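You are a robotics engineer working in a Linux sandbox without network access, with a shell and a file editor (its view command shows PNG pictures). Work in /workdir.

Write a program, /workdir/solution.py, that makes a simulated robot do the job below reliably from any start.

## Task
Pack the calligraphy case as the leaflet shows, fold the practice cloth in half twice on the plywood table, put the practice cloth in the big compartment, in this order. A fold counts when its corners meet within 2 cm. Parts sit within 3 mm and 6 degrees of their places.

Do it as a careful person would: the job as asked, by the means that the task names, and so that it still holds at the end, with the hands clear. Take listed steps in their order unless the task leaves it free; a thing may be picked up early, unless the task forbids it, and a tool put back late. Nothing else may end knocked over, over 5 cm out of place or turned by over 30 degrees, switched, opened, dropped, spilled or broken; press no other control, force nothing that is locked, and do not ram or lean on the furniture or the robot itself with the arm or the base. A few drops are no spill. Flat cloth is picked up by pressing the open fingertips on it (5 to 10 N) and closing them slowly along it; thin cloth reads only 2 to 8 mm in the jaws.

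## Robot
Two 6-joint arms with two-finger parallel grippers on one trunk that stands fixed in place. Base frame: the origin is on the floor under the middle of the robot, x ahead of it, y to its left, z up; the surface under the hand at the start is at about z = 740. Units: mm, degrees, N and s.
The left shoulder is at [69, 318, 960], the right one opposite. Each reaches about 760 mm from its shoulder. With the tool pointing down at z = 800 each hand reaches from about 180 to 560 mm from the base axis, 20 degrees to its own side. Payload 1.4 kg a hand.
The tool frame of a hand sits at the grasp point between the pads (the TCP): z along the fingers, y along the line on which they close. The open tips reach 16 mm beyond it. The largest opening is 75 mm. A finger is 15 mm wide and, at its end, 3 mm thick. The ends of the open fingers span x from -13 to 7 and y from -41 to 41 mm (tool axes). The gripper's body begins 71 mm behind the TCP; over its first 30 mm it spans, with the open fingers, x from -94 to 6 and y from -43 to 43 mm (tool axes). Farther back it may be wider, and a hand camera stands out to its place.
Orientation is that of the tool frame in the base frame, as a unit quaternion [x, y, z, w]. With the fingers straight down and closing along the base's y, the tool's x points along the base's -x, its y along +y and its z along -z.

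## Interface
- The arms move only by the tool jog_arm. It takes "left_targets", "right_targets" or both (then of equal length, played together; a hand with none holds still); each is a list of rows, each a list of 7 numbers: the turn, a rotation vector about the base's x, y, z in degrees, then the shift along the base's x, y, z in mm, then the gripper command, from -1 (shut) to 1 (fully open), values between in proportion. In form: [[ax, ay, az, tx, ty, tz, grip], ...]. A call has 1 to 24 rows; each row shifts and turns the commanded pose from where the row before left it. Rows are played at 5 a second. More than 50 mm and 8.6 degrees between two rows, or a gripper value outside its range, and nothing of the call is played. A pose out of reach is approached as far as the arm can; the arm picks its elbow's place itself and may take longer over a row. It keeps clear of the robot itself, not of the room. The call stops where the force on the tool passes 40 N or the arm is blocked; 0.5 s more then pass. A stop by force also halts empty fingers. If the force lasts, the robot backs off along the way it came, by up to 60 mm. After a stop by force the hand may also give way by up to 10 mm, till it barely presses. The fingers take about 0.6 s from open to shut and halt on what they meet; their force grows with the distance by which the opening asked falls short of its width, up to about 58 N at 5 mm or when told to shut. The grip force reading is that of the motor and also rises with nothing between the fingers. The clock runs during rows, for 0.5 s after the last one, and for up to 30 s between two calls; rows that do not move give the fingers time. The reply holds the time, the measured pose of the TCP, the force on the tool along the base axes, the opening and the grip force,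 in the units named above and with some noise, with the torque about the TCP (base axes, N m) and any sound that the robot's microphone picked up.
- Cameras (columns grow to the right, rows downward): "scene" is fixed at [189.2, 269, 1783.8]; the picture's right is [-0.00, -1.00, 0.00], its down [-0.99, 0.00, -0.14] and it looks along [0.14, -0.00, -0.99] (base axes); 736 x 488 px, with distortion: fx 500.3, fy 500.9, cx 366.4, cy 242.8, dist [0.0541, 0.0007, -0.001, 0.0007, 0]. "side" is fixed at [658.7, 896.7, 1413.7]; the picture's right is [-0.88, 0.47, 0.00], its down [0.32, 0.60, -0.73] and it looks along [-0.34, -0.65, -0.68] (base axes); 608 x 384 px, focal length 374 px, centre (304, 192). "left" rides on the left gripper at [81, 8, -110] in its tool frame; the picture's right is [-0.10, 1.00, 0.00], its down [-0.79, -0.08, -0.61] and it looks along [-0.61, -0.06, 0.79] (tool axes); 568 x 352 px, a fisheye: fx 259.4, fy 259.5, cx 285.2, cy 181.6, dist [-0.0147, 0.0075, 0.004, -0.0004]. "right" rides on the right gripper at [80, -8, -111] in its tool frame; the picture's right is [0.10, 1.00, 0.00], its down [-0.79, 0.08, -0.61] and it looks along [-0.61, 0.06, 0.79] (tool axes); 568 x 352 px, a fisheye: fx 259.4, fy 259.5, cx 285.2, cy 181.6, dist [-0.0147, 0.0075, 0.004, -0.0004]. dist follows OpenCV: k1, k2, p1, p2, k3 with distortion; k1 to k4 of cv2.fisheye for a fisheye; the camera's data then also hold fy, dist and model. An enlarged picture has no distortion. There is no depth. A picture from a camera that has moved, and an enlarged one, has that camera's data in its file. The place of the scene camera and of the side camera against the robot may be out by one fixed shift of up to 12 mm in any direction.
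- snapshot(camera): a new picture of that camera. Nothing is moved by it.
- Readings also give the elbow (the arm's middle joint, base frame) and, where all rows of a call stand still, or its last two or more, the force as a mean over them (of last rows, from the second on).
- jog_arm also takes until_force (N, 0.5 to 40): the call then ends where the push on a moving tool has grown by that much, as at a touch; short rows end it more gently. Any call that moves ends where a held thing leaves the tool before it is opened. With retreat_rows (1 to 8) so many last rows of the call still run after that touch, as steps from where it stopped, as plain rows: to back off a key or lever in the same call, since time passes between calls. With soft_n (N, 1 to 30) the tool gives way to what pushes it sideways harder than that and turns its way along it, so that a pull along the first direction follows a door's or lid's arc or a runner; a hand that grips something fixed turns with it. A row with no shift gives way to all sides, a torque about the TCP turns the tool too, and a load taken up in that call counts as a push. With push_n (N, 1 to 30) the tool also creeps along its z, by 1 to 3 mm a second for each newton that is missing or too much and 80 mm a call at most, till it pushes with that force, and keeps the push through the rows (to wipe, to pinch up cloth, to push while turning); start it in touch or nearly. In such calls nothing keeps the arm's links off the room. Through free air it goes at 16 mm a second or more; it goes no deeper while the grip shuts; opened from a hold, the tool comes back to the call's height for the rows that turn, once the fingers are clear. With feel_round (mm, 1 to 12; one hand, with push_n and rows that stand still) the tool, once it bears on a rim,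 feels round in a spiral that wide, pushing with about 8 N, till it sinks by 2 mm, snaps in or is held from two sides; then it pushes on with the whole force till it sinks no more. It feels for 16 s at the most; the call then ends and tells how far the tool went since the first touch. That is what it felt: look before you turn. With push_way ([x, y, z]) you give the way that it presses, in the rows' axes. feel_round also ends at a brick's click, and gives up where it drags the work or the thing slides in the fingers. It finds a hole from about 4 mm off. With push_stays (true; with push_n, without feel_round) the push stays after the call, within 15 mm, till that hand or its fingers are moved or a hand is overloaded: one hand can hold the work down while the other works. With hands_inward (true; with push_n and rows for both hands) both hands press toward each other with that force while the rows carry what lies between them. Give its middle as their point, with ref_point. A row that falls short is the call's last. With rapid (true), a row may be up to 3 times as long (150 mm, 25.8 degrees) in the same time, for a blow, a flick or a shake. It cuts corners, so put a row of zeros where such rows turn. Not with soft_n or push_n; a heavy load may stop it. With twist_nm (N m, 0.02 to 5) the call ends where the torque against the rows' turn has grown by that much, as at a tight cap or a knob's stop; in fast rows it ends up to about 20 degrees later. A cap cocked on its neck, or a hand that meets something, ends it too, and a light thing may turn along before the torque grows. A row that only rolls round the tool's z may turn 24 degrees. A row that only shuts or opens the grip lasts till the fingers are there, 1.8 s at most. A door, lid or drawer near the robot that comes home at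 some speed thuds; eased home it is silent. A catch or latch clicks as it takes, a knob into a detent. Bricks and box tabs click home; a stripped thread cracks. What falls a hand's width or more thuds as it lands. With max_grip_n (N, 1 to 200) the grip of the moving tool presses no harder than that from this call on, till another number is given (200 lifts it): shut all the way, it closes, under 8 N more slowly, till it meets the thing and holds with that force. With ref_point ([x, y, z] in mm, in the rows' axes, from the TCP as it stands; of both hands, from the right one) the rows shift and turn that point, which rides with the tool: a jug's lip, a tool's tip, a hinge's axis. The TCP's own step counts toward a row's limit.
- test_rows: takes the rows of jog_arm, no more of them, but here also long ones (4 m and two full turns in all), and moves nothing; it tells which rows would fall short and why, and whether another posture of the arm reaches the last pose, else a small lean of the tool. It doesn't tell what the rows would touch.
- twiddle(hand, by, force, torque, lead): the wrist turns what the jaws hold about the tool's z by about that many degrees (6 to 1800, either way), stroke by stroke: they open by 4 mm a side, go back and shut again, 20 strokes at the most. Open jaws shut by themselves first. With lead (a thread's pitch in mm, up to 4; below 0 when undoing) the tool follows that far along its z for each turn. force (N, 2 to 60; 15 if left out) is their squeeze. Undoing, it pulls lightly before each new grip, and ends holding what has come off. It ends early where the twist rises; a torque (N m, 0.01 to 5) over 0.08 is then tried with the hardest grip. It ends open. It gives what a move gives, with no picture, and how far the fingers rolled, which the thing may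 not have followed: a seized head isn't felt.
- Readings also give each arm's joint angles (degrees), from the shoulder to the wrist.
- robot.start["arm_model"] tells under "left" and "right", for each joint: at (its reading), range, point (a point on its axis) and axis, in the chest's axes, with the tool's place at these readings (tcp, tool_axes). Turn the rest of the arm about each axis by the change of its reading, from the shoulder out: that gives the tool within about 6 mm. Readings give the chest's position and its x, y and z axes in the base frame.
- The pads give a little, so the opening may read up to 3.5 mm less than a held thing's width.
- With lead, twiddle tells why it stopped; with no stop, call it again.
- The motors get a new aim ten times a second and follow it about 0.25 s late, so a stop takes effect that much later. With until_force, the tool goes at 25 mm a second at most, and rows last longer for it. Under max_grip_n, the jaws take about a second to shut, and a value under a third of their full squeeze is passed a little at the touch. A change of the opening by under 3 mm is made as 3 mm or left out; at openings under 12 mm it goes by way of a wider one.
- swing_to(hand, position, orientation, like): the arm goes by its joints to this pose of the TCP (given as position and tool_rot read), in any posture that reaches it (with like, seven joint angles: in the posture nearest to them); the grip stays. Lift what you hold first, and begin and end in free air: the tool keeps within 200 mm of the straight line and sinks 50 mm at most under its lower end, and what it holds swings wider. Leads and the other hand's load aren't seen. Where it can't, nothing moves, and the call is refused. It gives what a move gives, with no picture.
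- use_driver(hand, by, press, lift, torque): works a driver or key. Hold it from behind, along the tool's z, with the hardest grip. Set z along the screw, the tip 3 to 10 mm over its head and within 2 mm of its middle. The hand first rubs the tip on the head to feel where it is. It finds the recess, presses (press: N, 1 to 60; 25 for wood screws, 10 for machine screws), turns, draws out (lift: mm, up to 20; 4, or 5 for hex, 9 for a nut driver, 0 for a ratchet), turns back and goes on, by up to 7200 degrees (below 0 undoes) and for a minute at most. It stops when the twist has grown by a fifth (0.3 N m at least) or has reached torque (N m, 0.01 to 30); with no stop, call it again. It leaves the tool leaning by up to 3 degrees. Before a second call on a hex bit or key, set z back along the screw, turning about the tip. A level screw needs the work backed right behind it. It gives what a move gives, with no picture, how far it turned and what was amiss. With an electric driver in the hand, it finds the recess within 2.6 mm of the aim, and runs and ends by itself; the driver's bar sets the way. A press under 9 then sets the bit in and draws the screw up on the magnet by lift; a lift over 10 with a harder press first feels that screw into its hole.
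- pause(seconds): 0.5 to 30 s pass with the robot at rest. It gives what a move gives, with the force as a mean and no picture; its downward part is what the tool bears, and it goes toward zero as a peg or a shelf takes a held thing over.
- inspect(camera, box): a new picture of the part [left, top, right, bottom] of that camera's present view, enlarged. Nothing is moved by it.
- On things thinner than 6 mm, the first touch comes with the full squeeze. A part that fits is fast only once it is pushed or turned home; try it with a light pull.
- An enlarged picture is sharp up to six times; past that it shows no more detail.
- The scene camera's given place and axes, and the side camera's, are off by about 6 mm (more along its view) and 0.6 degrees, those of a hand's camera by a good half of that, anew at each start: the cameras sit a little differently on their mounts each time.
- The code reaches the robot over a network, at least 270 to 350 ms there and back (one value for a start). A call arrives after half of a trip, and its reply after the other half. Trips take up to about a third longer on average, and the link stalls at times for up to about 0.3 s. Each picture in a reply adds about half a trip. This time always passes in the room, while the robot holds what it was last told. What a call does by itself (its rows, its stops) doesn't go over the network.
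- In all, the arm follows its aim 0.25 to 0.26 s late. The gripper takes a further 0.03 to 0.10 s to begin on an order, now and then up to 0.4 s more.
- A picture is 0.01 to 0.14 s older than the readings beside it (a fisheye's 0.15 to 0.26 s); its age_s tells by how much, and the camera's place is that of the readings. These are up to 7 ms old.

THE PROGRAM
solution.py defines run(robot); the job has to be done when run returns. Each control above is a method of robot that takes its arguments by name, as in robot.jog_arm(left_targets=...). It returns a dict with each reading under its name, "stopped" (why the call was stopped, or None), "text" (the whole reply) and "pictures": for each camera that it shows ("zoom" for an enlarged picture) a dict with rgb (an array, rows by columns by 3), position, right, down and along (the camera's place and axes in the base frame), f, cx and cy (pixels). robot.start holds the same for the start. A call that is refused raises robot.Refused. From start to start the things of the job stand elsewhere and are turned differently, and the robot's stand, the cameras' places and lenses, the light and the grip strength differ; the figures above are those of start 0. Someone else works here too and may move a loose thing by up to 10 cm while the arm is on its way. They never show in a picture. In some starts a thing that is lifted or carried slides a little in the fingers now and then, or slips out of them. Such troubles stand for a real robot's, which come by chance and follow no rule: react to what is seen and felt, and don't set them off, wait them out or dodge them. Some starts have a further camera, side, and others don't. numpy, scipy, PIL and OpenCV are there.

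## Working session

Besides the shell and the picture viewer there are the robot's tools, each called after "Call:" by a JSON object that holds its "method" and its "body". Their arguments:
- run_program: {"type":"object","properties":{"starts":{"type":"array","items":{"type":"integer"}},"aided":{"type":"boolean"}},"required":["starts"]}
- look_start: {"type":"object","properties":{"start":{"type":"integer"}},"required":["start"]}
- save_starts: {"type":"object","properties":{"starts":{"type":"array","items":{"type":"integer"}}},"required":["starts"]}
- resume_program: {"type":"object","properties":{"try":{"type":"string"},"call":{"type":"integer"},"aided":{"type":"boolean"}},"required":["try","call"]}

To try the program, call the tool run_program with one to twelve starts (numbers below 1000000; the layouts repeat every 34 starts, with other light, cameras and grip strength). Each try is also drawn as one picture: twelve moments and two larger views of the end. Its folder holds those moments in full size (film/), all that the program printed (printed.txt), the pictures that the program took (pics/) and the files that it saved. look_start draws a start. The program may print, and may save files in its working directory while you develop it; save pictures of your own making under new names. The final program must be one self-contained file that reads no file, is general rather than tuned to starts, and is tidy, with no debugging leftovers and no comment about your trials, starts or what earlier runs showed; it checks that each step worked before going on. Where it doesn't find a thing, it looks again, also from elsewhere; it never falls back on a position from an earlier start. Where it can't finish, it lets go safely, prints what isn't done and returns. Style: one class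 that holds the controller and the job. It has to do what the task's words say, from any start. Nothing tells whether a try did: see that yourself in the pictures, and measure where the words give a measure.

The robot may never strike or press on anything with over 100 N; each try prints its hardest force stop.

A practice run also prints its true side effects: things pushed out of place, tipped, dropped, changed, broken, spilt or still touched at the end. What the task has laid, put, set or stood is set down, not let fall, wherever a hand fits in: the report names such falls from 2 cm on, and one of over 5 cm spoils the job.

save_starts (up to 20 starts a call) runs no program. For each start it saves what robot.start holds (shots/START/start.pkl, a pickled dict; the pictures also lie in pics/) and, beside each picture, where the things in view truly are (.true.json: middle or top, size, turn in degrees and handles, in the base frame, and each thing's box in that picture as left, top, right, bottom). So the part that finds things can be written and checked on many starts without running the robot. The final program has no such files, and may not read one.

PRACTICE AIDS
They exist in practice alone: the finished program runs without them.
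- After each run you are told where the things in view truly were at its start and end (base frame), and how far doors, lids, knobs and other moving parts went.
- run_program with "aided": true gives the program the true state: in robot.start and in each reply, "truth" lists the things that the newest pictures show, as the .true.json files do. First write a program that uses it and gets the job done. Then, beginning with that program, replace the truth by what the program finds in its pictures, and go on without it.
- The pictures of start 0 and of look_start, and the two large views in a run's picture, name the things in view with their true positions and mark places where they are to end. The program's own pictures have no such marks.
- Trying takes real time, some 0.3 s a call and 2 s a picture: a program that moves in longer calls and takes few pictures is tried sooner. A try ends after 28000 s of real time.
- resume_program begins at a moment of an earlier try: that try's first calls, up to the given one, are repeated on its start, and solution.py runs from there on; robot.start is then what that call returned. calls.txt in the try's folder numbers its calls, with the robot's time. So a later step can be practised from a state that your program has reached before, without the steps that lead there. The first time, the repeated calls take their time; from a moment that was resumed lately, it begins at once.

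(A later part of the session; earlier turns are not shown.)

```bash
cd /workdir; cat src/10_geometry.py src/20_vision.py
```

```text
"""Pack the calligraphy case, fold the practice cloth twice and lay it in the big compartment.

The scene camera defines the world, with the table top at z = TABLE. Each arm is calibrated
against that world from what its own camera sees, and stays so through a Kalman filter. Things are
measured by fitting the edges of their solid models to the pictures. The left hand brings each part
to the big compartment, where the right hand takes it over and seats it. Both hands fold the cloth.

Units are mm, degrees and N. Poses are 4 x 4 matrices; most helpers also take stacks of them.
"""
from contextlib import suppress
from types import SimpleNamespace as Record

import cv2
import numpy as np
from scipy.spatial import ConvexHull
from scipy.spatial.transform import Rotation

cv2.setNumThreads(1)

X, Y, Z = 0, 1, 2
TABLE = 740.0
UP = np.array([0.0, 0.0, 1.0])


# ---------------------------------------------------------------------------------------- geometry

def norm(v):
    return np.linalg.norm(v, axis=-1)


def unit(v):
    return v / np.maximum(norm(v), 1e-9)[..., None]


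def turn(axis, angle):
    a = np.radians(np.asarray(angle, float))
    T = np.broadcast_to(np.eye(4), a.shape + (4, 4)).copy()
    i, j = (axis + 1) % 3, (axis + 2) % 3
    T[..., i, i] = T[..., j, j] = np.cos(a)
    T[..., j, i], T[..., i, j] = np.sin(a), -np.sin(a)
    return T


def shift(p):
    p = np.asarray(p, float)
    T = np.broadcast_to(np.eye(4), p.shape[:-1] + (4, 4)).copy()
    T[..., :3, 3] = p
    return T


def lift(height):
    return shift(np.multiply.outer(height, UP))


def origin(T):
    return T[..., :3, 3]


def inverse(T):
    out = np.broadcast_to(np.eye(4), T.shape).copy()
    out[..., :3, :3] = np.swapaxes(T[..., :3, :3], -1, -2)
    out[..., :3, 3] = -np.einsum('...ji,...j->...i', T[..., :3, :3], origin(T))
    return out


def apply(T, points):
    """One point or an array of points, carried by one pose or by each of a stack."""
    points = np.asarray(points, float)
    offset = origin(T) if points.ndim == 1 else origin(T)[..., None, :]
    return points @ np.swapaxes(T[..., :3, :3], -1, -2) + offset


def twist(v):
    """The pose of a rotation vector followed by a shift."""
    T = shift(v[3:])
    T[:3, :3] = Rotation.from_rotvec(v[:3], degrees=True).as_matrix()
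    return T


def untwist(T):
    turned = Rotation.from_matrix(T[..., :3, :3]).as_rotvec(degrees=True)
    return np.concatenate([turned, origin(T)], -1)


def heading(v):
    return np.degrees(np.arctan2(v[..., 1], v[..., 0]))


def angle_between(a, b):
    return np.degrees(np.arccos(np.clip((unit(a) * unit(b)).sum(-1), -1, 1)))


def grid(*axes):
    """All combinations of the given values, one array for each argument."""
    return [a.ravel() for a in np.meshgrid(*axes, indexing='ij')]


# -------------------------------------------------------------------------------------- kinematics

SIDE = {'left': 1, 'right': -1}
DOWN = turn(Y, 180)
JOINT_AXES = (Z, Y, Y, Y, X, Z)
LINKS = ((20, 0, 0), (0, 0, 264), (245, 0, 60), (0, 0, -74), (0, 0, 0))
WRIST = np.array([-44.0, 0.0, -166.3])
JOINT_LOW = np.array([-135.0, -84, -64, -173, -82, -113])
JOINT_HIGH = np.array([135.0, 113, 81, -7, 82, 113])
PARKED = np.array([75.0, 10, 0, -12, 0, 0])

# How far a command must lead a joint to move it against its friction, backward and forward, and
# the stiffness of the joints in N m a radian.
LEADS = np.array([[-0.35, -1.27, -0.9, -0.72, -0.72, -0.7], [0.35, 0.93, 0.66, 0.72, 0.72, 0.7]])
STIFFNESS = np.array([80.0, 80, 80, 10, 10, 10])

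# An arm's errors, six numbers each: joint offsets, their local part, bending under the hand's
# weight, backlash, the place of the shoulder and the place of the tool.
OFFSET, LOCAL, BEND, LASH, BASE, TOOL = (slice(k, k + 6) for k in range(0, 36, 6))
ERROR_MEAN = np.r_[np.zeros(12), 0, 0, 0, 0.65, 0.65, 0, -0.18, -0.1, -0.03, -0.2, -0.2, -0.45,
                   np.zeros(12)]
ERROR_SPREAD = np.r_[1, 1.5, 1.5, 2.5, 2, 2, 0.08, 0.1, 0.1, 0.2, 0.2, 0.25,
                     0, 0.05, 0.05, 0.25, 0.3, 0, 0.04, 0.05, 0.05, 0.1, 0.1, 0.2,
                     0.7, 0.9, 0.3, 9, 6, 5, 0.4, 0.4, 0.4, 2, 2, 4]


def shoulder(hand):
    return np.array([60.0, 300.0 * SIDE[hand], 960.0])


def chain(hand, q):
    """The frames of the six joints and of the tool."""
    frames = [shift(shoulder(hand)) @ turn(Z, q[..., 0])]
    for j, link in enumerate(LINKS, 1):
        frames.append(frames[-1] @ shift(link) @ turn(JOINT_AXES[j], q[..., j]))
    return frames + [frames[-1] @ DOWN @ shift(-WRIST)]


def forward(hand, q):
    return chain(hand, q)[-1]


def backward(hand, T):
    """The joint angles of a tool pose, with the elbow up; NaN out of reach."""
    wrist = apply(T, WRIST) - shoulder(hand)
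    azimuth = heading(wrist)
    M = turn(Z, -azimuth) @ T @ DOWN
    sway = np.arcsin(np.clip(-M[..., 1, 2], -1, 1))
    pitch = np.arctan2(M[..., 0, 2], M[..., 2, 2])
    roll = np.arctan2(M[..., 1, 0], M[..., 1, 1])
    out = norm(wrist[..., :2]) - 20 + 74 * np.sin(pitch)
    up = wrist[..., 2] + 74 * np.cos(pitch)
    upper, fore, span = 264.0, np.hypot(245, 60), np.hypot(out, up)
    with np.errstate(invalid='ignore'):
        rise = np.arccos((upper ** 2 + span ** 2 - fore ** 2) / (2 * upper * span))
        bend = np.arccos((upper ** 2 + fore ** 2 - span ** 2) / (2 * upper * fore))
    q1 = np.pi / 2 - np.arctan2(up, out) - rise
    q2 = np.pi / 2 + np.arctan2(60, 245) - bend
    return np.degrees(np.stack([np.radians(azimuth), q1, q2, pitch - q1 - q2, sway, roll], -1))


def levers(hand, q, point):
    """How far a point in tool axes rises for a radian of each joint."""
    frames = chain(hand, q)
    point = apply(frames[-1], point)
    return np.stack([np.cross(F[..., :3, axis], point - origin(F))[..., 2]
                     for F, axis in zip(frames, JOINT_AXES)], -1)


def joint_errors(hand, q, errors):
    """What the links' true angles differ from the readings by, backlash aside."""
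    return errors[OFFSET] + errors[LOCAL] - errors[BEND] * levers(hand, q, WRIST + 75 * UP) / 100


def stand(hand, errors):
    return shift(shoulder(hand)) @ twist(errors[BASE]) @ shift(-shoulder(hand))


def true_pose(hand, links, errors):
    """Where the tool truly is at these true angles of the links."""
    return stand(hand, errors) @ forward(hand, links) @ twist(errors[TOOL])


def true_links(hand, T, errors):
    return backward(hand, inverse(stand(hand, errors)) @ T @ inverse(twist(errors[TOOL])))


def hand_pose(position, yaw=0, tilt=0):
    """The tool turned by yaw from closing along y, its fingers tilted away from its camera."""
    return shift(position) @ turn(Z, yaw) @ turn(Y, -np.asarray(tilt, float)) @ DOWN


# ------------------------------------------------------------------------------------------ shapes

def rectangle(length, width, z, at=(0, 0)):
    corners = ((1, 1), (-1, 1), (-1, -1), (1, -1))
    return np.array([[at[0] + a * length / 2, at[1] + b * width / 2, z] for a, b in corners], float)


def block(length, width, bottom, top, at=(0, 0)):
    return np.vstack([rectangle(length, width, z, at) for z in (bottom, top)])


def circle(radius, z, at=(0, 0), count=32):
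    a = np.arange(count) * 2 * np.pi / count
    return np.c_[at[0] + radius * np.cos(a), at[1] + radius * np.sin(a), np.full(count, float(z))]


def lathe(*profile, count=32):
    return np.vstack([circle(radius, z, count=count) for radius, z in profile])


def make_shape(solids, marks=()):
    """A union of convex solids (point sets), with the edges that can show in a picture.

    A mark is a closed line on the surface: its points, the normal of its face (None for a band
    round the shape) and its polarity (1 if it is darker inside, else 0).
    """
    planes, edges = [], []
    for points in solids:
        hull = ConvexHull(points)
        planes.append(np.unique(hull.equations.round(5), axis=0))
        for i, (corners, neighbours) in enumerate(zip(hull.simplices, hull.neighbors)):
            for k, j in enumerate(neighbours):
                n1, n2 = hull.equations[i, :3], hull.equations[j, :3]
                if j > i and n1 @ n2 < 0.9999:
                    a, b = points[np.delete(corners, k)]
                    if np.cross(n1, n2) @ (b - a) < 0:
                        a, b = b, a
                    edges.append([*a, *b, *n1, *n2, n1 @ n2 < 0.8, 0])
    for points, normal, polarity in marks:
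        for a, b in zip(points, np.roll(points, -1, 0)):
            n = unit((a + b) / 2 - points.mean(0)) if normal is None else normal
            edges.append([*a, *b, *n, *n, 1, polarity])
    e = np.array(edges, float)
    return Record(solids=list(solids), points=np.vstack(solids), planes=planes, a=e[:, :3],
                  b=e[:, 3:6], n1=e[:, 6:9], n2=e[:, 9:12], sharp=e[:, 12] > 0, polarity=e[:, 13],
                  polished=False)


def skin(shape, spacing):
    """Points spread over the surfaces of a shape's solids, in no order."""
    points = [shape.points]
    for solid in shape.solids:
        for a, b, c in solid[ConvexHull(solid).simplices]:
            steps = np.linspace(0, 1, 2 + int(norm(np.array([b - a, c - a, c - b])).max() / spacing))
            u, v = grid(steps, steps)
            points.append((a + np.outer(u, b - a) + np.outer(v, c - a))[u + v < 1.001])
    points = np.vstack(points)
    kept = np.unique(np.round(points / spacing), axis=0, return_index=True)[1]
    return points[np.random.default_rng(0).permutation(kept)]


def ray_depth(shape, eye, rays):
    """How far each unit ray from the eye goes before it enters the shape; infinite if it misses."""
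    depth = np.full(len(rays), np.inf)
    for planes in shape.planes:
        slope = rays @ planes[:, :3].T
        slope[np.abs(slope) < 1e-9] = 1e-9
        t = -(planes[:, :3] @ eye + planes[:, 3] + 0.05) / slope
        enter, leave = np.where(slope < 0, t, -np.inf).max(1), np.where(slope > 0, t, np.inf).min(1)
        depth = np.where((enter < leave) & (leave > 0), np.minimum(depth, enter), depth)
    return depth


def hidden(body, eye, points):
    """Which of the points the body hides from the eye."""
    back = inverse(body.pose)
    eye = apply(back, eye)
    sight = apply(back, points) - eye
    rays, out = unit(sight), np.zeros(len(points), bool)
    centre = body.shape.points.mean(0)
    near = norm(np.cross(centre - eye, rays)) < norm(body.shape.points - centre).max()
    if near.any():
        out[near] = ray_depth(body.shape, eye, rays[near]) < norm(sight[near]) - 0.4
    return out


# ---------------------------------------------------------------------------------------- pictures

def camera_pose(picture):
    T = shift(picture['position'])
    axes = np.array([picture[k] for k in ('right', 'down', 'along')], float).T
    T[:3, :3] = Rotation.from_matrix(axes).as_matrix()
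    return T


def make_view(picture, carrier, mount=np.eye(4), white=None, blockers=()):
    """A picture from a camera that sits at mount on a carrier (anything with a pose).

    The blockers are shapes that ride on the carrier and hide part of the picture.
    """
    smooth = cv2.GaussianBlur((picture['rgb'].astype(np.float32) / 255) ** 0.75, (0, 0), 0.7)
    return Record(picture=picture, image=smooth, carrier=carrier, mount=mount, white=white,
                  blockers=blockers)


def riders(view):
    return [Record(shape=shape, pose=view.carrier.pose) for shape in view.blockers]


def eye_pose(view):
    return view.carrier.pose @ view.mount


def pixels(lens, points):
    """The pixel indices of points given in the camera's axes."""
    x, y, z = np.moveaxis(points, -1, 0)
    k = lens.get('dist')
    if lens.get('model') == 'fisheye':
        r = np.hypot(x, y) + 1e-12
        t = np.arctan2(r, z)
        scale = t * np.polyval([*k[3::-1], 1], t * t) / r
        u, v = x * scale, y * scale
    else:
        u, v = x / np.maximum(z, 1), y / np.maximum(z, 1)
        if lens.get('model') == 'radial':
            r2 = u * u + v * v
            scale = np.polyval([k[4], k[1], k[0], 1], r2)
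            u, v = (u * scale + 2 * k[2] * u * v + k[3] * (r2 + 2 * u * u),
                    v * scale + 2 * k[3] * u * v + k[2] * (r2 + 2 * v * v))
    f = lens['f']
    return np.stack([f * u + lens['cx'], lens.get('fy', f) * v + lens['cy']], -1) - 0.5


def project(view, points):
    return pixels(view.picture, apply(inverse(eye_pose(view)), points))


def in_picture(view, uv, margin=3):
    lens = view.picture
    size = np.array(lens['rgb'].shape[1::-1])
    inside = ((uv > margin) & (uv < size - 1 - margin)).all(-1)
    if lens.get('model') == 'fisheye':
        inside &= norm(uv - (lens['cx'], lens['cy'])) < 1.08 * lens['f'] - margin
    return inside


def sample(image, uv):
    """The image at a two-dimensional array of pixel positions."""
    uv = uv.astype(np.float32)
    return cv2.remap(image, uv[..., 0], uv[..., 1], cv2.INTER_LINEAR,
                     borderMode=cv2.BORDER_REPLICATE)


def outline(view, body, spacing, others=()):
    """Points along the body's visible edges, spacing pixels apart, and their outward normals.

    The sides of a polished body mirror the ground, so only the edges of its top count.
    """
    shape, to_camera = body.shape, inverse(eye_pose(view)) @ body.pose
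    eye = origin(inverse(to_camera))
    sight = unit(eye - shape.a)
    f1, f2 = (sight * shape.n1).sum(1), (sight * shape.n2).sum(1)
    rim = (f1 > 0) != (f2 > 0)
    shown = rim | (shape.sharp & (f1 > 0.05) & (f2 > 0.05))
    if shape.polished:
        shown &= np.maximum(shape.n1 @ body.pose[2, :3], shape.n2 @ body.pose[2, :3]) > 0.5
    shown = np.flatnonzero(shown)
    along = shape.b - shape.a
    lengths = norm(along[shown]) * view.picture['f'] / norm(eye - (shape.a + along / 2)[shown])
    ends = np.cumsum(lengths)
    stations = np.arange(spacing / 2, lengths.sum(), spacing)
    k = np.searchsorted(ends, stations)
    edge = shown[k]
    points = shape.b[edge] - along[edge] * ((ends[k] - stations) / lengths[k])[:, None]
    seen = apply(to_camera, points)
    uv = pixels(view.picture, seen)
    keep = np.flatnonzero((seen[:, 2] > 20) & in_picture(view, uv))
    for other in [body, *riders(view), *(b for b in others if b is not body)]:
        keep = keep[~hidden(other, origin(eye_pose(view)), apply(body.pose, points[keep]))]
    edge = edge[keep]
    way = unit(along[edge]) * np.where(f1[edge] > 0, 0.1, -0.1)[:, None]
    ahead = pixels(view.picture, seen[keep] + way @ to_camera[:3, :3].T)
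    return Record(points=points[keep], uv=uv[keep], rim=rim[edge], polarity=shape.polarity[edge],
                  normal=unit(ahead - uv[keep])[:, ::-1] * [-1, 1])


def seek_edges(view, line, reach):
    """For each outline point: how far along its normal the likeliest edge lies, and its weight."""
    steps = np.arange(-reach - 1, reach + 1.01, 0.5)
    across = line.uv[:, None] + steps[:, None] * line.normal[:, None]
    tangent = line.normal[:, None, ::-1] * [1, -1]
    profile = sum(sample(view.image, across + k * tangent) for k in (-1.2, 0, 1.2)) / 3
    change = profile[:, 2:] - profile[:, :-2]
    slope = np.where(line.polarity[:, None] * change.sum(2) < 0, 0, norm(change))
    middle, steps = slope[:, 1:-1], steps[2:-2]
    peaks = (middle >= slope[:, :-2]) & (middle > slope[:, 2:]) & (middle > 0.006)
    merit = peaks * np.sqrt(middle) * np.exp(-(steps / reach) ** 2)
    row, k = np.arange(len(merit)), merit.argmax(1)
    before, peak, after = slope[row, k], slope[row, k + 1], slope[row, k + 2]
    offset = steps[k] + 0.25 * (before - after) / np.minimum(before - 2 * peak + after, -1e-9)
    weight = np.where(merit[row, k] > 0, np.minimum(1, peak / 0.03), 0)
    return np.where(weight > 0, offset, 0), weight


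def doubt_about(pose, frame, spreads):
    """The covariance, in a pose's own axes, of turns about and shifts along the axes of a frame."""
    T = inverse(pose) @ frame
    carry = np.kron(np.eye(2), T[:3, :3])
    carry[3:, :3] = np.radians(np.cross(origin(T), T[:3, :3].T).T)
    return carry @ np.diag(np.square(spreads)) @ carry.T


def unknown(thing, spread, prior=None):
    """A pose to be fitted, with its prior: six spreads, or a covariance, in its own axes."""
    spread = np.asarray(spread, float)
    covariance = np.diag(spread ** 2) if spread.ndim == 1 else spread
    return Record(thing=thing, prior=thing.pose if prior is None else prior,
                  weight=np.linalg.inv(covariance))


def align(views, bodies, unknowns, reaches, others=(), spacing=5):
    """Move the unknown poses (of bodies or camera carriers) till the bodies' edges meet the views'.

    Edges are sought within each of the reaches (pixels) in turn. Returns, for each body, how many
    outline points were in view and what share of them found its edge, and the information that
    the edges hold on the unknowns.
    """
    slots = {id(u.thing): slice(6 * k, 6 * k + 6) for k, u in enumerate(unknowns)}
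    size = 6 * len(unknowns)
    information = np.zeros((size, size))
    for reach in reaches:
        rows, offsets, weights, owners = [], [], [], []
        for view in views:
            for number, body in enumerate(bodies):
                line = outline(view, body, spacing, [*bodies, *others])
                if not len(line.uv):
                    continue
                offset, weight = seek_edges(view, line, reach)
                world = apply(body.pose, line.points)
                slope = np.stack([((project(view, world + 0.05 * d) - line.uv) * line.normal).sum(1)
                                  for d in np.eye(3)], 1) / 0.05
                row = np.zeros((len(world), size))
                for thing, sign in ((body, 1), (view.carrier, -1)):
                    if id(thing) in slots:
                        own, lever = sign * slope @ thing.pose[:3, :3], apply(inverse(thing.pose), world)
                        row[:, slots[id(thing)]] = np.c_[np.radians(np.cross(lever, own)), own]
                rows.append(row)
                offsets.append(offset)
                weights.append(weight)
                owners.append(np.full(len(world), number))
        if not rows:
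            return Record(count=np.zeros(len(bodies)), share=np.zeros(len(bodies)),
                          information=information)
        J, offset, weight, owner = map(np.concatenate, (rows, offsets, weights, owners))
        prior, pull, step = np.zeros((size, size)), np.zeros(size), np.zeros(size)
        for u in unknowns:
            k = slots[id(u.thing)]
            prior[k, k], pull[k] = u.weight, u.weight @ untwist(inverse(u.thing.pose) @ u.prior)
        for narrowing in (2, 3, 4, 5):
            scale = max(0.7, reach / narrowing)
            trust = weight / (1 + ((offset - J @ step) / scale) ** 2) ** 2 * 0.3 / scale
            information = (J.T * trust) @ J
            step = np.linalg.solve(information + prior, (J.T * trust) @ offset + pull)
        for u in unknowns:
            u.thing.pose = u.thing.pose @ twist(step[slots[id(u.thing)]])
    leeway = np.array([2 if body.shape.polished else 1 for body in bodies])
    met = np.minimum(1, 2 * weight) * (np.abs(offset - J @ step) < leeway[owner])
    count = np.bincount(owner, minlength=len(bodies))
    return Record(count=count, share=np.bincount(owner, met, len(bodies)) / np.maximum(count, 1),
                  information=information)


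def best_slide(view, bodies, span, others=(), spacing=9):
    """The shift of the bodies' outlines in the picture, within span pixels, that meets most edges."""
    lines = [outline(view, body, spacing, [*bodies, *others]) for body in bodies]
    uv, normal, polarity = (np.concatenate([getattr(line, key) for line in lines])
                            for key in ('uv', 'normal', 'polarity'))
    if not len(uv):
        return np.zeros(2)
    steps = np.linspace(-span, span, 2 * int(span / 1.5) + 1)
    slides = np.stack(grid(steps, steps), 1)
    moved = uv + slides[:, None]
    change = sample(view.image, moved + 1.2 * normal) - sample(view.image, moved - 1.2 * normal)
    slope = np.where(polarity * change.sum(2) < 0, 0, norm(change))
    return slides[np.tanh(slope / 0.06).mean(1).argmax()]


def plan_view(view, low, high, z, cell):
    """The colours on the plane at height z, rows along x and columns along y; NaN where unseen."""
    xs, ys = np.arange(low[0], high[0], cell), np.arange(low[1], high[1], cell)
    points = np.stack(np.broadcast_arrays(xs[:, None], ys, z), -1)
    uv = project(view, points)
    colour = sample(view.picture['rgb'], uv).astype(np.float32) + 1
    return np.where(in_picture(view, uv, 0)[..., None], colour, np.nan)
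```

```bash
cd /workdir; cat src/30_things.py src/35_ground.py
```

```text
# ------------------------------------------------------------------------------------------ things

INSERT = 22.0
FLOOR = 4.0
BOARD_TOP = 9.0
COMPARTMENT = np.array([0.0, 95.0, FLOOR])
HOVER = 35.0
FINGER = ((16, -5.9, 5.3, 0, 3), (-9.3, -26.8, 6.3, 0.34, 6.4), (-45.5, -56.8, 6.3, 2.5, 21.3),
          (-71, -94, 6.3, 3.5, 22))
POCKETS = [(rectangle(213.3, 14, INSERT, (0, y)), 5) for y in (-9, -39)]
POCKETS += [(rectangle(92, 18, INSERT, (x, -73)), 6.5) for x in (56, -56)]
POCKETS += [(rectangle(87, 54, INSERT, (-64, -136)), 10), (rectangle(22, 22, INSERT, (24, -164)), 10),
            (circle(24, INSERT, (86, -138)), 10), (circle(17, INSERT, (24, -117)), 10)]


def case_shape():
    """The case, from the middle of its underside, with the big compartment toward +y."""
    walls = [block(4.5, 375, 0, 26, (s * 122.4, 0)) for s in (1, -1)]
    walls += [block(240.3, 4.5, 0, 26, (0, s * 185.25)) for s in (1, -1)]
    inside = [block(240.3, 190, 0, INSERT, (0, -88)), block(240.3, 176, 0, FLOOR, (0, 95))]
    return make_shape(walls + inside, [(rim, UP, 1) for rim, _ in POCKETS])


def finger_solids(gap, grown=0.0):
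    """The two fingers in tool axes, from their cross sections: z, x from, x to, y from, y to."""
    return [np.array([[x, side * (gap / 2 + y), z + grown]
                      for z, x0, x1, y0, y1 in pair
                      for x in (x0 - grown, x1 + grown) for y in (y0 - grown, y1 + grown)])
            for pair in zip(FINGER, FINGER[1:]) for side in (1, -1)]


def finger_outline(gap):
    """The fingers' ends as dark silhouettes, without the seams between their sections."""
    shape = make_shape(finger_solids(gap))
    low, high = np.sort([shape.a[:, 2], shape.b[:, 2]], 0)
    kept = (low > -50) & ((high > low) | (low > 0))
    for key in ('a', 'b', 'n1', 'n2'):
        setattr(shape, key, getattr(shape, key)[kept])
    shape.sharp, shape.polarity = np.zeros(kept.sum(), bool), np.ones(kept.sum())
    return shape


def gripper_blocker(gap):
    return make_shape(finger_solids(gap, 1.5) + [block(120, 130, -120, -60, (-44, 0))])


def hand_points(gap, opening=0.0):
    """Points on the hand in tool axes, as it opens from a gap, and how far each stays off things."""
    points = []
    for z in (16, 10, 2, -9, -21, -33, -45, -58):
        x0, x1, y0, y1 = (np.interp(-z, -np.array(FINGER)[:, 0], c) for c in np.array(FINGER).T[1:])
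        points += [(x, side * (gap / 2 + y), z) for side in (1, -1)
                   for y in np.linspace(y0 + 1, y1 + opening / 2, 2 + (opening > 14))
                   for x in np.linspace(x0, x1, 2 + int((x1 - x0) / 16))]
    for axes in ((np.linspace(-94, 10, 5), np.linspace(-62, 62, 6), (-64, -120)),
                 ((69, 93), (-20, 0, 20), (-96, -122)), ((-80, -10), (-40, 40), (-190,))):
        points += list(zip(*grid(*axes)))
    points = np.array(points, float)
    return points, np.interp(-points[:, 2], (-16, 60), (0.3, 7))


def grasps(tips, width, spins=(0, 180), angles=np.arange(-30, 53, 7.5), frame=np.eye(4), cost=0.0):
    """Tool poses in a part's axes that close on it with the fingertips at one of the given points.

    The tool is spun about the frame's z from closing along its y, then tilted about the line on
    which it closes. From above, the tips' lower corner is at the point. With a wider range of
    angles the tips go a little beyond it.
    """
    tip, spin, angle = grid(np.arange(len(tips)), spins, angles)
    T = frame @ hand_pose(np.zeros(3), spin, angle)
    if np.ptp(angles) < 90:
        T = lift(5.6 * np.abs(T[:, 2, 0])) @ T @ lift(-16)
    else:
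        T = T @ lift(-12)
    return [Record(pose=shift(tips[k]) @ pose, width=width, span=width, cost=cost + 2 * k)
            for k, pose in zip(tip, T)]


def askew(part, grasp):
    """Tool poses turned, rolled or drawn back from a grasp on a resting part, and what each costs.

    The part turns into the square grasp as the fingers close.
    """
    T = part.pose @ grasp.pose
    pivot = shift(apply(T, 16 * UP)) @ turn(Z, heading(T[:3, Y]))
    yaw, roll, back = grid(np.arange(-30, 31, 10), np.arange(-24, 25, 8), (0, 4, 8))
    change = turn(Z, yaw) @ turn(Y, roll)
    tips = apply(inverse(pivot) @ T, [(0, side * (grasp.width / 2 + 7), 16) for side in (1, -1)])
    rise = tips[:, 2].min() - apply(change, tips)[..., 2].min(1)
    poses = lift(rise + 0.4 * back) @ pivot @ change @ inverse(pivot) @ T @ lift(-0.6 * back)
    return poses, 4 + (yaw / 7) ** 2 + (roll / 5) ** 2 + back


def straddled(part, grasp, T):
    """The grasp made from a tool pose askew of it; None if the fingers would miss the part."""
    x, y, z = apply(inverse(T) @ part.pose, part.skin).T
    edge = np.interp(-z, -np.array(FINGER)[:, 0], np.array(FINGER)[:, 1])
    across = apply(inverse(grasp.pose), part.skin)[:, 1]
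    gripped = (z < 12) & (x > edge + 1) & (x < 5)
    if not all((gripped & (side * across > grasp.width / 2 - 1)).any() for side in (1, -1)):
        return None
    passed = y[(z < 18) & (x > edge - 3) & (x < 9)]
    pose = inverse(part.pose) @ T @ shift((0, (passed.min() + passed.max()) / 2, 0))
    return Record(pose=pose, width=grasp.width, span=np.ptp(passed), cost=grasp.cost)


def make_part(name, solids, marks, colours, seats, holds, stances, symmetry, mass, base=None, drop=0):
    """A part, described from the middle of its underside and used from its centre.

    It belongs at one of the seats, on its base part or else in the case. The stances are the ways
    in which it can rest, upright first. It repeats so many times in a turn about its z (0: round).
    It is let go drop above its seat.
    """
    height = np.vstack(solids)[:, 2].max()
    down = lift(-height / 2)
    shape = make_shape([apply(down, s) for s in solids], [(apply(down, p), n, n is UP) for p, n in marks])
    for hold in holds:
        hold.pose = down @ hold.pose
    return Record(name=name, shape=shape, skin=skin(shape, 3), radius=norm(shape.points).max(),
                  height=height, colours=colours, grasps=holds, stances=stances, symmetry=symmetry,
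                  mass=mass, base=base, drop=drop, depth=(11 if base else INSERT) - seats[0][2],
                  seats=[shift(seat) @ lift(height / 2) for seat in seats],
                  pose=None, packed=False, missed=[])


def make_parts():
    """The parts in the order of the leaflet."""
    upright, on_side, on_end = np.eye(4), turn(X, 90), turn(Y, 90)
    around, all_round = np.arange(0, 360, 30), np.arange(-180, 180, 7.5)

    def at(*heights):
        return [(0, 0, z) for z in heights]

    def bands(radius, *heights):
        return [(circle(radius, z), None) for z in heights]

    def brush(name, colours, y):
        along = lift(6) @ turn(Y, 90)
        solid = apply(along, lathe((6, -105), (6, 77), (4.2, 92), (0.6, 105), count=16))
        ferrule = [(apply(along, circle(6, x, count=16)), None) for x in (57, 67.5)]
        holds = grasps([(x, 0, 1.5) for x in (-8, -28, 12)], 12)
        return make_part(name, [solid], ferrule, colours, [(0.5, y, INSERT - 5)], holds, [upright],
                         1, 0.02, drop=4.5)

    def weight():
        holds = grasps([(0, 0, 3.5), (0, 0, 9), (-12, 0, 9), (12, 0, 9)], 16)
        ends = [(x, 0, 9) for x in (26, -26)]
        holds += grasps(ends, 16, angles=all_round, cost=12)
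        holds += grasps(ends, 18, angles=all_round, frame=on_side, cost=12)
        part = make_part('paperweight', [block(90, 16, 0, 18)], [], ['brass'],
                         [(x, -73, INSERT - 6.5) for x in (56, -56)], holds, [upright, on_end], 2, 0.2)
        part.shape.polished = True
        return part

    pot = make_part('paste pot', [lathe((23, 0), (23, 22))],
                    [(circle(18.9, 22), UP), *bands(23, 4.7, 8.75)], ['paste', 'white'],
                    [(86, -138, INSERT - 10)], grasps(at(6, 12.5), 46, around), [upright], 0, 0.05)
    stone = make_part('ink stone', [block(85, 52, 0, 22)], [(rectangle(73.5, 40.5, 22), UP)],
                      ['slate'], [(-64, -136, INSERT - 10)],
                      grasps([(0, 0, 6), (0, 0, 12.5), (-12, 0, 8), (12, 0, 8)], 52), [upright], 2, 0.2)
    pot_cover = make_part('pot cover', [lathe((17, 0), (17, 6.7)),
                                        lathe((23, 6.7), (23, 10.7), (6, 15.9)),
                                        lathe((6, 15.9), (7.25, 25.5), (5, 29))], [], ['blue'],
                          [(0, 0, 11 - 6.7)], grasps(at(17.5), 14.5, around), [upright], 0, 0.03, pot)
    stone_cover = make_part('stone cover', [block(85, 52, 8.5, 17), block(71, 38, 0, 8.5)], [],
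                            ['rosewood'], [(0, 0, 11 - 8.5)],
                            grasps([(0, 0, 5), (0, 0, 9.5), (-12, 0, 6), (12, 0, 6)], 52),
                            [upright], 2, 0.05, stone)
    seal = make_part('seal', [block(20, 20, 0, 56)], [], ['jade'],
                     [(24, -164, INSERT - 10)],
                     grasps(at(34, 41), 20, (0, 90, 180, 270))
                     + grasps(at(40, 28, 16), 20, (0, 90, 180, 270), all_round, cost=10),
                     [upright, on_end], 4, 0.06)
    bottle = make_part('ink bottle', [lathe((16, 0), (16, 45.7), (9, 52.8)), lathe((9.4, 52.8), (9.4, 66))],
                       bands(16, 13.9, 23.4, 29.2, 39), ['black', 'cream'], [(24, -117, INSERT - 10)],
                       grasps(at(30), 32, around) + grasps(at(54), 18.8, around, cost=4)
                       + grasps(at(36), 32, around[::3], all_round, cost=10),
                       [upright, on_end], 0, 0.06)
    return [brush('beige brush', ['bamboo', 'white'], -9),
            brush('brown brush', ['ebony', 'tuft'], -39),
            weight(), weight(), pot, stone, pot_cover, stone_cover, seal, bottle]


CASE = case_shape()
BOARD = make_shape([block(330, 240, 0, BOARD_TOP)])
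RAILS = make_shape([block(10, length, BOARD_TOP, top, (x, y)) for x in (-70, 30)
                    for length, y, top in ((78, 33, 18), (12, 0, 21), (26, 33, 21), (12, 66, 21))])
LEAFLET = make_shape([np.array([(x, y, z) for x, z in ((-5, 0), (195, 0), (185, 265))
                                for y in (-216, 216)], float)])
TRUNK = make_shape([block(246, 846, 0, 860, (40, 0)), block(130, 740, 0, 1000, (50, 0))])


# -------------------------------------------------------------------------------- the height field

CELL = 2.0
CORNER = np.array([0.0, -760.0])
CELLS = (460, 880)


def cover(image, points, value):
    """Paint the convex hull of points that are given as rows and columns."""
    hull = cv2.convexHull(np.round(points[:, ::-1] * 16).astype(np.int32))
    return cv2.fillConvexPoly(image, hull, value, cv2.LINE_8, 4)


def height_field(bodies):
    """The height of the table and of the bodies on it, rows along x and columns along y."""
    field = np.full(CELLS, TABLE, np.float32)
    for body in bodies:
        for solid in body.shape.solids:
            points = apply(body.pose, solid)
            planes = ConvexHull(points).equations
            low, high = (np.clip((p[:2] - CORNER) // CELL + 1, 0, CELLS).astype(int)
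                         for p in (points.min(0), points.max(0)))
            i, j = grid(np.arange(low[0], high[0]), np.arange(low[1], high[1]))
            upward = planes[:, 2] > -1e-6
            level = -((np.c_[i, j] * CELL + CORNER) @ planes[:, :2].T + planes[:, 3])
            level /= np.where(upward, np.maximum(planes[:, 2], 1e-6), planes[:, 2])
            top, bottom = level[:, upward].min(1), level[:, ~upward].max(1)
            field[i, j] = np.where(top > bottom, np.maximum(field[i, j], top), field[i, j])
        for rim, depth in POCKETS if body.shape is CASE else ():
            rim = apply(body.pose, rim + np.sign(rim - rim.mean(0)) * [1, 1, 0])
            cover(field, (rim[:, :2] - CORNER) / CELL, TABLE + INSERT - depth)
    return field


def widened(field, by):
    size = 2 * round(by / CELL) + 1
    return cv2.dilate(field, cv2.getStructuringElement(cv2.MORPH_ELLIPSE, (size, size)))


def headroom(field, points):
    """How far the points are above the field."""
    cell = np.clip((points[..., :2] - CORNER) / CELL + 0.5, 0, np.subtract(CELLS, 1)).astype(int)
    return points[..., 2] - field[cell[..., 0], cell[..., 1]]


def settled(part, pose, field):
    """The pose in which a part rests on the field, leaning from the given one where it must."""
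    points = part.skin @ pose[:3, :3].T
    depth = -points[:, 2].min()
    points, lean = points[points[:, 2] < min(11 - depth, -1)], np.zeros(2)
    level = np.ptp(headroom(field, points * [1.1, 1.1, 0] + origin(pose))) < 0.5
    for step, count in ((1, 0),) if level else ((5, 6), (1, 4)):
        a, b = grid(*(middle + step * np.arange(-count, count + 1) for middle in lean))
        leans = turn(X, a) @ turn(Y, b)
        rise = -headroom(field, apply(leans, points) + origin(pose)).min(1)
        k = (rise + depth * (1 - leans[:, 2, 2]) + 0.02 * np.hypot(a, b)).argmin()
        lean = np.array([a[k], b[k]])
    return lift(rise[k]) @ shift(origin(pose)) @ leans[k] @ shift(-origin(pose)) @ pose
```

```bash
cd /workdir; cat src/37_search.py src/50_find.py
```

```text
# ------------------------------------------------------------------------------- recognising parts

# Each colour's log red over green, log blue over green and log brightness, and their spreads.
COLOURS = {
    'plywood': ((0.17, -0.26, 0.0), (0.03, 0.04, 0.25)),
    'grey': ((0.0, 0.02, -0.08), (0.03, 0.045, 0.22)),
    'felt': ((0.73, -0.06, -0.45), (0.07, 0.04, 0.35)),
    'bamboo': ((0.19, -0.37, -0.28), (0.03, 0.04, 0.2)),
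    'white': ((0.03, -0.01, 0.3), (0.03, 0.04, 0.2)),
    'ebony': ((0.21, -0.04, -0.88), (0.06, 0.04, 0.22)),
    'tuft': ((0.31, -0.35, -0.35), (0.04, 0.05, 0.2)),
    'brass': ((0.24, -0.85, -0.3), (0.08, 0.2, 0.6)),
    'paste': ((1.0, 0.01, -0.6), (0.13, 0.04, 0.25)),
    'slate': ((0.0, 0.07, -0.95), (0.04, 0.04, 0.28)),
    'blue': ((-0.24, 0.53, -0.45), (0.09, 0.13, 0.35)),
    'rosewood': ((0.36, -0.08, -0.62), (0.08, 0.05, 0.22)),
    'jade': ((-0.12, -0.21, -0.2), (0.06, 0.07, 0.35)),
    'black': ((0.01, 0.01, -1.35), (0.06, 0.06, 0.35)),
    'cream': ((0.07, -0.17, -0.1), (0.03, 0.05, 0.3)),
}
# What some of them also look like, in shade or lit by the red felt.
SHADES = {'white': ['grey'], 'black': ['ebony', 'slate'], 'slate': ['ebony', 'black']}


def tints(rgb):
    red, green, blue = np.moveaxis(np.log(rgb + np.float32(3)), -1, 0)
    return np.stack([red - green, blue - green, (red + green + blue) / 3], -1)


def white_point(rgb):
    """The tints of a neutral grey in this picture, judged by the plywood."""
    tint, plywood = tints(rgb[::3, ::3]).reshape(-1, 3), np.array(COLOURS['plywood'][0])
    white = np.array([0.0, -0.04, 4.7])
    for width in (1.5, 1, 0.6):
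        near = (np.abs(tint - white - plywood) < width * np.array([0.08, 0.1, 0.6])).all(1)
        if near.sum() > 50:
            white = np.median(tint[near], 0) - plywood
    return white


def likeness(rgb, white, names):
    """How likely each pixel is to have one of the named colours rather than another."""
    tint = (tints(rgb) - white).astype(np.float32)
    odds = {name: (1 + (((tint - np.float32(mean)) / np.float32(spread)) ** 2).sum(-1) / 8) ** -5
            for name, (mean, spread) in COLOURS.items()}
    return np.nan_to_num(sum(odds[name] for name in names) / (sum(odds.values()) + 1e-3))


def find_slab(view, length, width, z, trait, sides=4, low=(60, -700), high=(860, 950)):
    """The pose of the rectangle at whose sides a trait of the colours rises most, going inward.

    With three sides, the rectangle's far side does not count.
    """
    cell = 3.0
    tint = cv2.GaussianBlur(trait(plan_view(view, low, high, TABLE + z, cell)), (0, 0), 0.8)
    centre = (tint.shape[1] / 2, tint.shape[0] / 2)
    a, b = round(length / cell / 2), round(width / cell / 2)
    best = None
    for yaw in range(-30, 31, 2):
        spin = cv2.getRotationMatrix2D(centre, -yaw, 1)
        image = cv2.warpAffine(tint, spin, tint.shape[::-1], borderValue=np.nan)
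        score = 1
        for axis, sign in ((0, 1), (1, 1), (1, -1), (0, -1))[:sides]:
            rise = sign * (np.roll(image, -1, axis) - np.roll(image, 1, axis))
            side = cv2.blur(np.nan_to_num(np.clip(rise, 0, 0.25), nan=0.04), ((2 * b, 1), (1, 2 * a))[axis])
            score = score * np.roll(side + 0.03 * (4 - sides) * axis, sign * (a, b)[axis], axis)
        score[:a + 1] = score[-a - 1:] = score[:, :b] = score[:, -b:] = 0
        row, column = np.unravel_index(score.argmax(), score.shape)
        if best is None or score.max() > best[0]:
            place = cv2.invertAffineTransform(spin) @ (column, row, 1)
            best = score.max(), shift([*(low + cell * place[::-1]), TABLE]) @ turn(Z, yaw)
    return best[1]


def find_leaflet(view, case):
    """The pose of the leaflet's foot, where the plywood meets white paper behind the case."""
    def paper(rgb):
        return (likeness(rgb, view.white, ['white', 'grey']) - likeness(rgb, view.white, ['plywood'])) / 6

    x, y = origin(case.pose)[:2]
    slab = find_slab(view, 30, 420, 5, paper, 3, (x + 135, y - 300), (x + 380, y + 900))
    return slab @ shift((-15, 0, 0))


def shadow(view, points, z):
    """Where the points appear on the plane at height z."""
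    eye = origin(eye_pose(view))
    return (eye + (points - eye) * ((z - eye[2]) / (points[:, 2] - eye[2]))[:, None])[:, :2]


def find_table(view):
    """The corners of the table top, as far as it is seen."""
    cell, low = 4.0, np.array([100.0, -700.0])
    wood = likeness(plan_view(view, low, (900, 950), TABLE, cell), view.white, ['plywood', 'bamboo'])
    wood = cv2.morphologyEx(np.uint8(wood > 0.5), cv2.MORPH_OPEN, np.ones((3, 3)))
    _, labels, sizes, _ = cv2.connectedComponentsWithStats(cv2.dilate(wood, np.ones((9, 9))))
    cells = np.argwhere(wood * (labels == 1 + sizes[1:, cv2.CC_STAT_AREA].argmax()))
    return low + cell * cells[ConvexHull(cells).vertices]


def colour_plan(colours, view, low, high, z, cell, others):
    """A plan of where the colours show, with the other bodies blanked, but for case and board."""
    plan = likeness(plan_view(view, low, high, z, cell), view.white, colours).astype(np.float32)
    for body in others:
        if not any(body.shape is shape for shape in (CASE, BOARD, RAILS)):
            cover(plan, (shadow(view, apply(body.pose, body.shape.points), z) - low) / cell, 0)
    return plan


def colour_spots(part, view, table, others, count=5):
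    """The places on the table where the part's main colour shows most."""
    cell, z, low = 3.0, TABLE + 20, table.min(0)
    size = np.sort(np.ptp(part.shape.points, axis=0))
    plan = colour_plan(part.colours[:1], view, low, table.max(0), z, cell, others)
    blobs = cv2.GaussianBlur(plan, (0, 0), size[1] / 4 / cell)
    blobs -= cv2.GaussianBlur(plan, (0, 0), size[1] / cell)
    blobs *= cover(np.zeros_like(blobs), (table - low) / cell, 1)
    spots = []
    for _ in range(count):
        row, column = np.unravel_index(blobs.argmax(), blobs.shape)
        spots.append(np.array([*(low + cell * np.array([row, column])), z]))
        cv2.circle(blobs, (int(column), int(row)), round(size[2] * 0.7 / cell), -1, -1)
    return spots


def guesses(part, view, spot, reach, cell, field, others):
    """Poses within reach of a spot at which the part's silhouette fits its colours, best first."""
    half = 1.3 * part.radius + 12
    low, high = spot[:2] - half - reach, spot[:2] + half + reach + cell
    plan = colour_plan(part.colours, view, low, high, spot[2], cell, others)
    ring = np.ones((2 * round(4 / cell) + 1,) * 2, np.uint8)
    floor = spot[2] - headroom(field, spot)
    found = []
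    for number, stance in enumerate(part.stances[:1] if part.shape.polished else part.stances):
        repeats = part.symmetry if stance[2, 2] > 0.5 else 2 if part.symmetry else 1
        for yaw in np.arange(0, 360 / repeats, 4 if part.radius > 60 else 9) if repeats else [0]:
            pose = turn(Z, yaw) @ stance
            pose = shift([*spot[:2], floor - apply(pose, part.shape.points)[:, 2].min()]) @ pose
            inside = np.zeros((int(2 * half / cell),) * 2, np.float32)
            for solid in part.shape.solids:
                cover(inside, (shadow(view, apply(pose, solid), spot[2]) - spot[:2] + half) / cell, 1)
            around = cv2.dilate(inside, ring) - inside
            pattern = inside / max(inside.sum(), 1) - around / max(around.sum(), 1)
            score = cv2.matchTemplate(plan, pattern, cv2.TM_CCORR)
            slide = np.array(np.unravel_index(score.argmax(), score.shape)) * cell - reach
            found.append(Record(score=score.max(), stance=number, pose=shift([*slide, 0]) @ pose))
    return sorted(found, key=lambda guess: -guess.score)


def squared(pose, way, axis=None):
    """The pose turned the shortest way till one of its axes, or the given one, points that way."""
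    axes = np.hstack([pose[:3, :3], -pose[:3, :3]]).T
    axis = axes[(axes @ way).argmax()] if axis is None else axis
    turned = pose.copy()
    turned[:3, :3] = Rotation.align_vectors([way], [axis])[0].as_matrix() @ pose[:3, :3]
    return turned


def visible(view, points, bodies):
    """The pixels of those points that are in the picture and that no body hides."""
    points = points[in_picture(view, project(view, points))]
    for body in [*bodies, *riders(view)]:
        points = points[~hidden(body, origin(eye_pose(view)), points)]
    return project(view, points)


def agreement(part, view, others):
    """How much of the part's visible surface has its colours in the picture."""
    points = apply(part.pose, part.skin[::1 + len(part.skin) // 400])
    if part.shape.polished:
        top = squared(part.pose, UP)[2, :3] @ part.pose[:3, :3].T
        points = points[points @ top > (points @ top).max() - 1]
    uv = visible(view, points, [part, *others])
    if len(uv) < 10:
        return 0.0
    colours = {name for colour in part.colours for name in [colour, *SHADES.get(colour, ())]}
    return likeness(sample(view.picture['rgb'], uv[None]), view.white, colours).mean()


def groove_side(part, view, others):
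    """How much darker a line shows where the seal's groove belongs than at its other end."""
    across, depths = np.linspace(-7, 7, 8), []
    ring = np.array([p for a in across for s in (10, -10) for p in ((a, s, 0), (s, a, 0))])
    for end in (1, -1):
        profile = []
        for z in np.arange(19, 25.6, 0.5):
            uv = visible(view, apply(part.pose, ring + end * z * UP), [part, *others])
            profile.append(np.log(sample(view.image, uv[None]).mean()) if len(uv) > 3 else np.nan)
        profile = np.array(profile)
        dips = np.minimum(profile[:-6], profile[6:]) - profile[3:-3]
        depths.append(np.nan_to_num(dips).max())
    return depths[0] - depths[1]


def judged(part, view, fit, others):
    edges, colour = fit.share[0] * min(1, fit.count[0] / 20), agreement(part, view, others)
    return Record(pose=part.pose, edges=edges, colour=colour, merit=edges * (0.4 + colour ** 0.5))


def fit_resting(part, view, pose, reach, field, others):
    """Fit a part that rests on the field, from a pose that is up to reach mm off."""
    scale = view.picture['f'] / norm(origin(pose) - origin(eye_pose(view)))
    spacing = max(2.5, 2 * scale)
    part.pose = settled(part, squared(pose, UP), field)
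    steps = project(view, origin(part.pose) + np.diag([1.0, 1, 0]))
    slide = best_slide(view, [part], reach * scale, others, spacing)
    part.pose = shift([*np.linalg.solve((steps[:2] - steps[2]).T, slide), 0]) @ part.pose
    for reaches in ([4 * scale, 3 * scale, 2 * scale], [1.5 * scale, 3, 2]):
        part.pose = settled(part, squared(part.pose, UP), field)
        lean = 0.5 if np.abs(part.pose[2, :3]).max() > 0.9999 else 4
        doubt = doubt_about(part.pose, shift(origin(part.pose)), [lean, lean, 8, 8, 8, 0.3 + lean / 4])
        fit = align([view], [part], [unknown(part, doubt)], np.maximum(reaches, 2), others, spacing)
    return judged(part, view, fit, others)


def fit_in_place(part, view, pose, field, others):
    """Fit a part that is about at this pose, whatever it rests on."""
    part.pose = pose
    doubt = doubt_about(pose, shift(origin(pose)), [1.5, 1.5, 2, 1.5, 1.5, 0.7])
    fit = align([view], [part], [unknown(part, doubt)], [6, 4, 3, 2], others, 3)
    points = part.skin @ part.pose[:3, :3].T
    above = headroom(field, points * (1.2, 1.2, 0) + origin(part.pose)).max() + points[:, 2].min()
    part.pose = lift(max(0.0, -above)) @ part.pose
    return judged(part, view, fit, others)


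def recognise(part, view, spot, reach, field, others, expected=None):
    """The best fit of a part within reach of a spot, where the part is then put."""
    fits, starts = [], []
    if expected is not None:
        fits = [fit_resting(part, view, expected, 5, field, others),
                fit_in_place(part, view, expected, field, others)]
        for fit in fits:
            fit.merit += 0.04
    if all(fit.merit < 0.95 for fit in fits):
        ranked = guesses(part, view, spot, reach, 1.5, field, others)
        for guess in ranked:
            rivals = [other.pose for other in starts if other.stance == guess.stance]
            if guess.score >= ranked[0].score - 0.3 and len(rivals) < 3 and all(
                    norm(untwist(inverse(pose) @ guess.pose)[:3]) > 12 for pose in rivals):
                starts.append(guess)
        fits += [fit_resting(part, view, guess.pose, 7, field, others) for guess in starts]
    best = max(fits, key=lambda fit: fit.merit)
    part.pose = best.pose
    if part.name == 'seal':
        if expected is not None and expected[:3, 2] @ part.pose[:3, 2] < 0:
            part.pose = part.pose @ turn(Y, 180)
        if groove_side(part, view, others) < -0.04:
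            part.pose = part.pose @ turn(Y, 180)
    return Record(pose=part.pose, merit=best.merit, fits=fits)


def nearest_twin(part, pose, like):
    """Of the poses in which the part looks the same, the one nearest to another."""
    twins = pose @ turn(Z, np.arange(0, 360, 360 / (part.symmetry or 720)))
    if part.name == 'paperweight':
        twins = np.concatenate([twins, twins @ turn(X, 180)])
    elif 'brush' in part.name:
        twins = pose @ turn(X, np.arange(360))
    return twins[np.einsum('nij,ij->n', twins[:, :3, :3], like[:3, :3]).argmax()]


def headroom_needed(part, T):
    """How far above a grasp the fingertips are clear of the part."""
    tips = apply(T, [(x, y, 16) for x in (-6, 6) for y in (-20, 20)])
    return float(np.clip(apply(part.pose, part.shape.points)[:, 2].max() - tips[:, 2].min() + 3, 8, 22))



    def prepare(self):
        for hand in SIDE:
            self.swing(hand, forward(hand, PARKED * [SIDE[hand], 1, 1, 1, 1, 1]))
        self.survey()
        for hand in ('right', 'left'):
            self.calibrate(hand)
            self.park(hand, 20)

    # ------------------------------------------------------------------------------- finding parts

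    def look(self, hand):
        """A picture from a hand, set right by the case and the board, and whether those were seen."""
        arm, view = self.arms[hand], self.hand_view(hand)
        if arm.held:
            arm.held.pose = self.tool(hand) @ arm.hold
        view.placed = self.localise(hand, view, self.landmarks(), self.bodies())
        if arm.held:
            arm.held.pose = self.tool(hand) @ arm.hold
        return view

    def search(self, part, view, enlarge):
        """Seek a part all over the table in a picture; its pose is None if it is not there."""
        others = self.bodies(part)
        field, blanked = height_field(others), [*others, self.leaflet]
        ranked = sorted((guesses(part, view, spot, part.radius, 3, field, blanked)[0]
                         for spot in colour_spots(part, view, self.table, blanked)),
                        key=lambda guess: -guess.score)
        best, tried = Record(merit=0.65, pose=None), []
        for guess in ranked:
            spot = origin(guess.pose)
            if guess.score > 0.15 and best.merit < 1 and all(norm(spot - old) > 15 for old in tried):
                tried.append(spot)
                close = self.scene_view(spot, 240 + 1.5 * part.radius) if enlarge else view
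                best = max(best, recognise(part, close, spot, 12, field, others), key=lambda f: f.merit)
        part.pose = best.pose

    def survey(self):
        """Find the furniture and the loose parts from above."""
        for hand in SIDE:
            if self.table is not None:
                self.park(hand)
        before = self.case.pose
        whole = self.find_furniture()
        loose = [part for part in self.parts
                 if not part.packed and all(part is not arm.held for arm in self.arms.values())]
        for part in self.parts:
            if part.packed:
                part.pose = self.case.pose @ inverse(before) @ part.pose
        for part in loose:
            part.pose = None
        for part in loose:
            self.search(part, whole, True)

    def seek(self, part):
        """Look for a lost part from above, then through the hands' cameras."""
        self.survey()
        spots = [('left', self.board, (0, 0, 0)), ('right', self.case, (0, -60, 0)),
                 ('left', self.board, (0, -260, 0)), ('right', self.case, (0, 180, 0)),
                 ('left', self.board, (-120, 100, 0)), ('left', self.board, (160, 60, 0))]
        for hand, body, spot in spots:
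            if part.pose is None:
                self.take_turn(hand)
                self.travel(hand, self.gaze(hand, apply(body.pose, spot), 170, tilt=-5), 75)
                self.search(part, self.look(hand), False)
        if part.pose is None:
            raise RuntimeError(f'the {part.name} was not found')

    def inspect_part(self, hand, part):
        """Measure a resting part from close by. False, and no pose, if it is not about there."""
        view, others = self.look(hand), self.bodies(part)
        fit = recognise(part, view, origin(part.pose), 15, height_field(others), others, part.pose)
        if fit.merit < 0.6:
            part.pose = None
        return view
```

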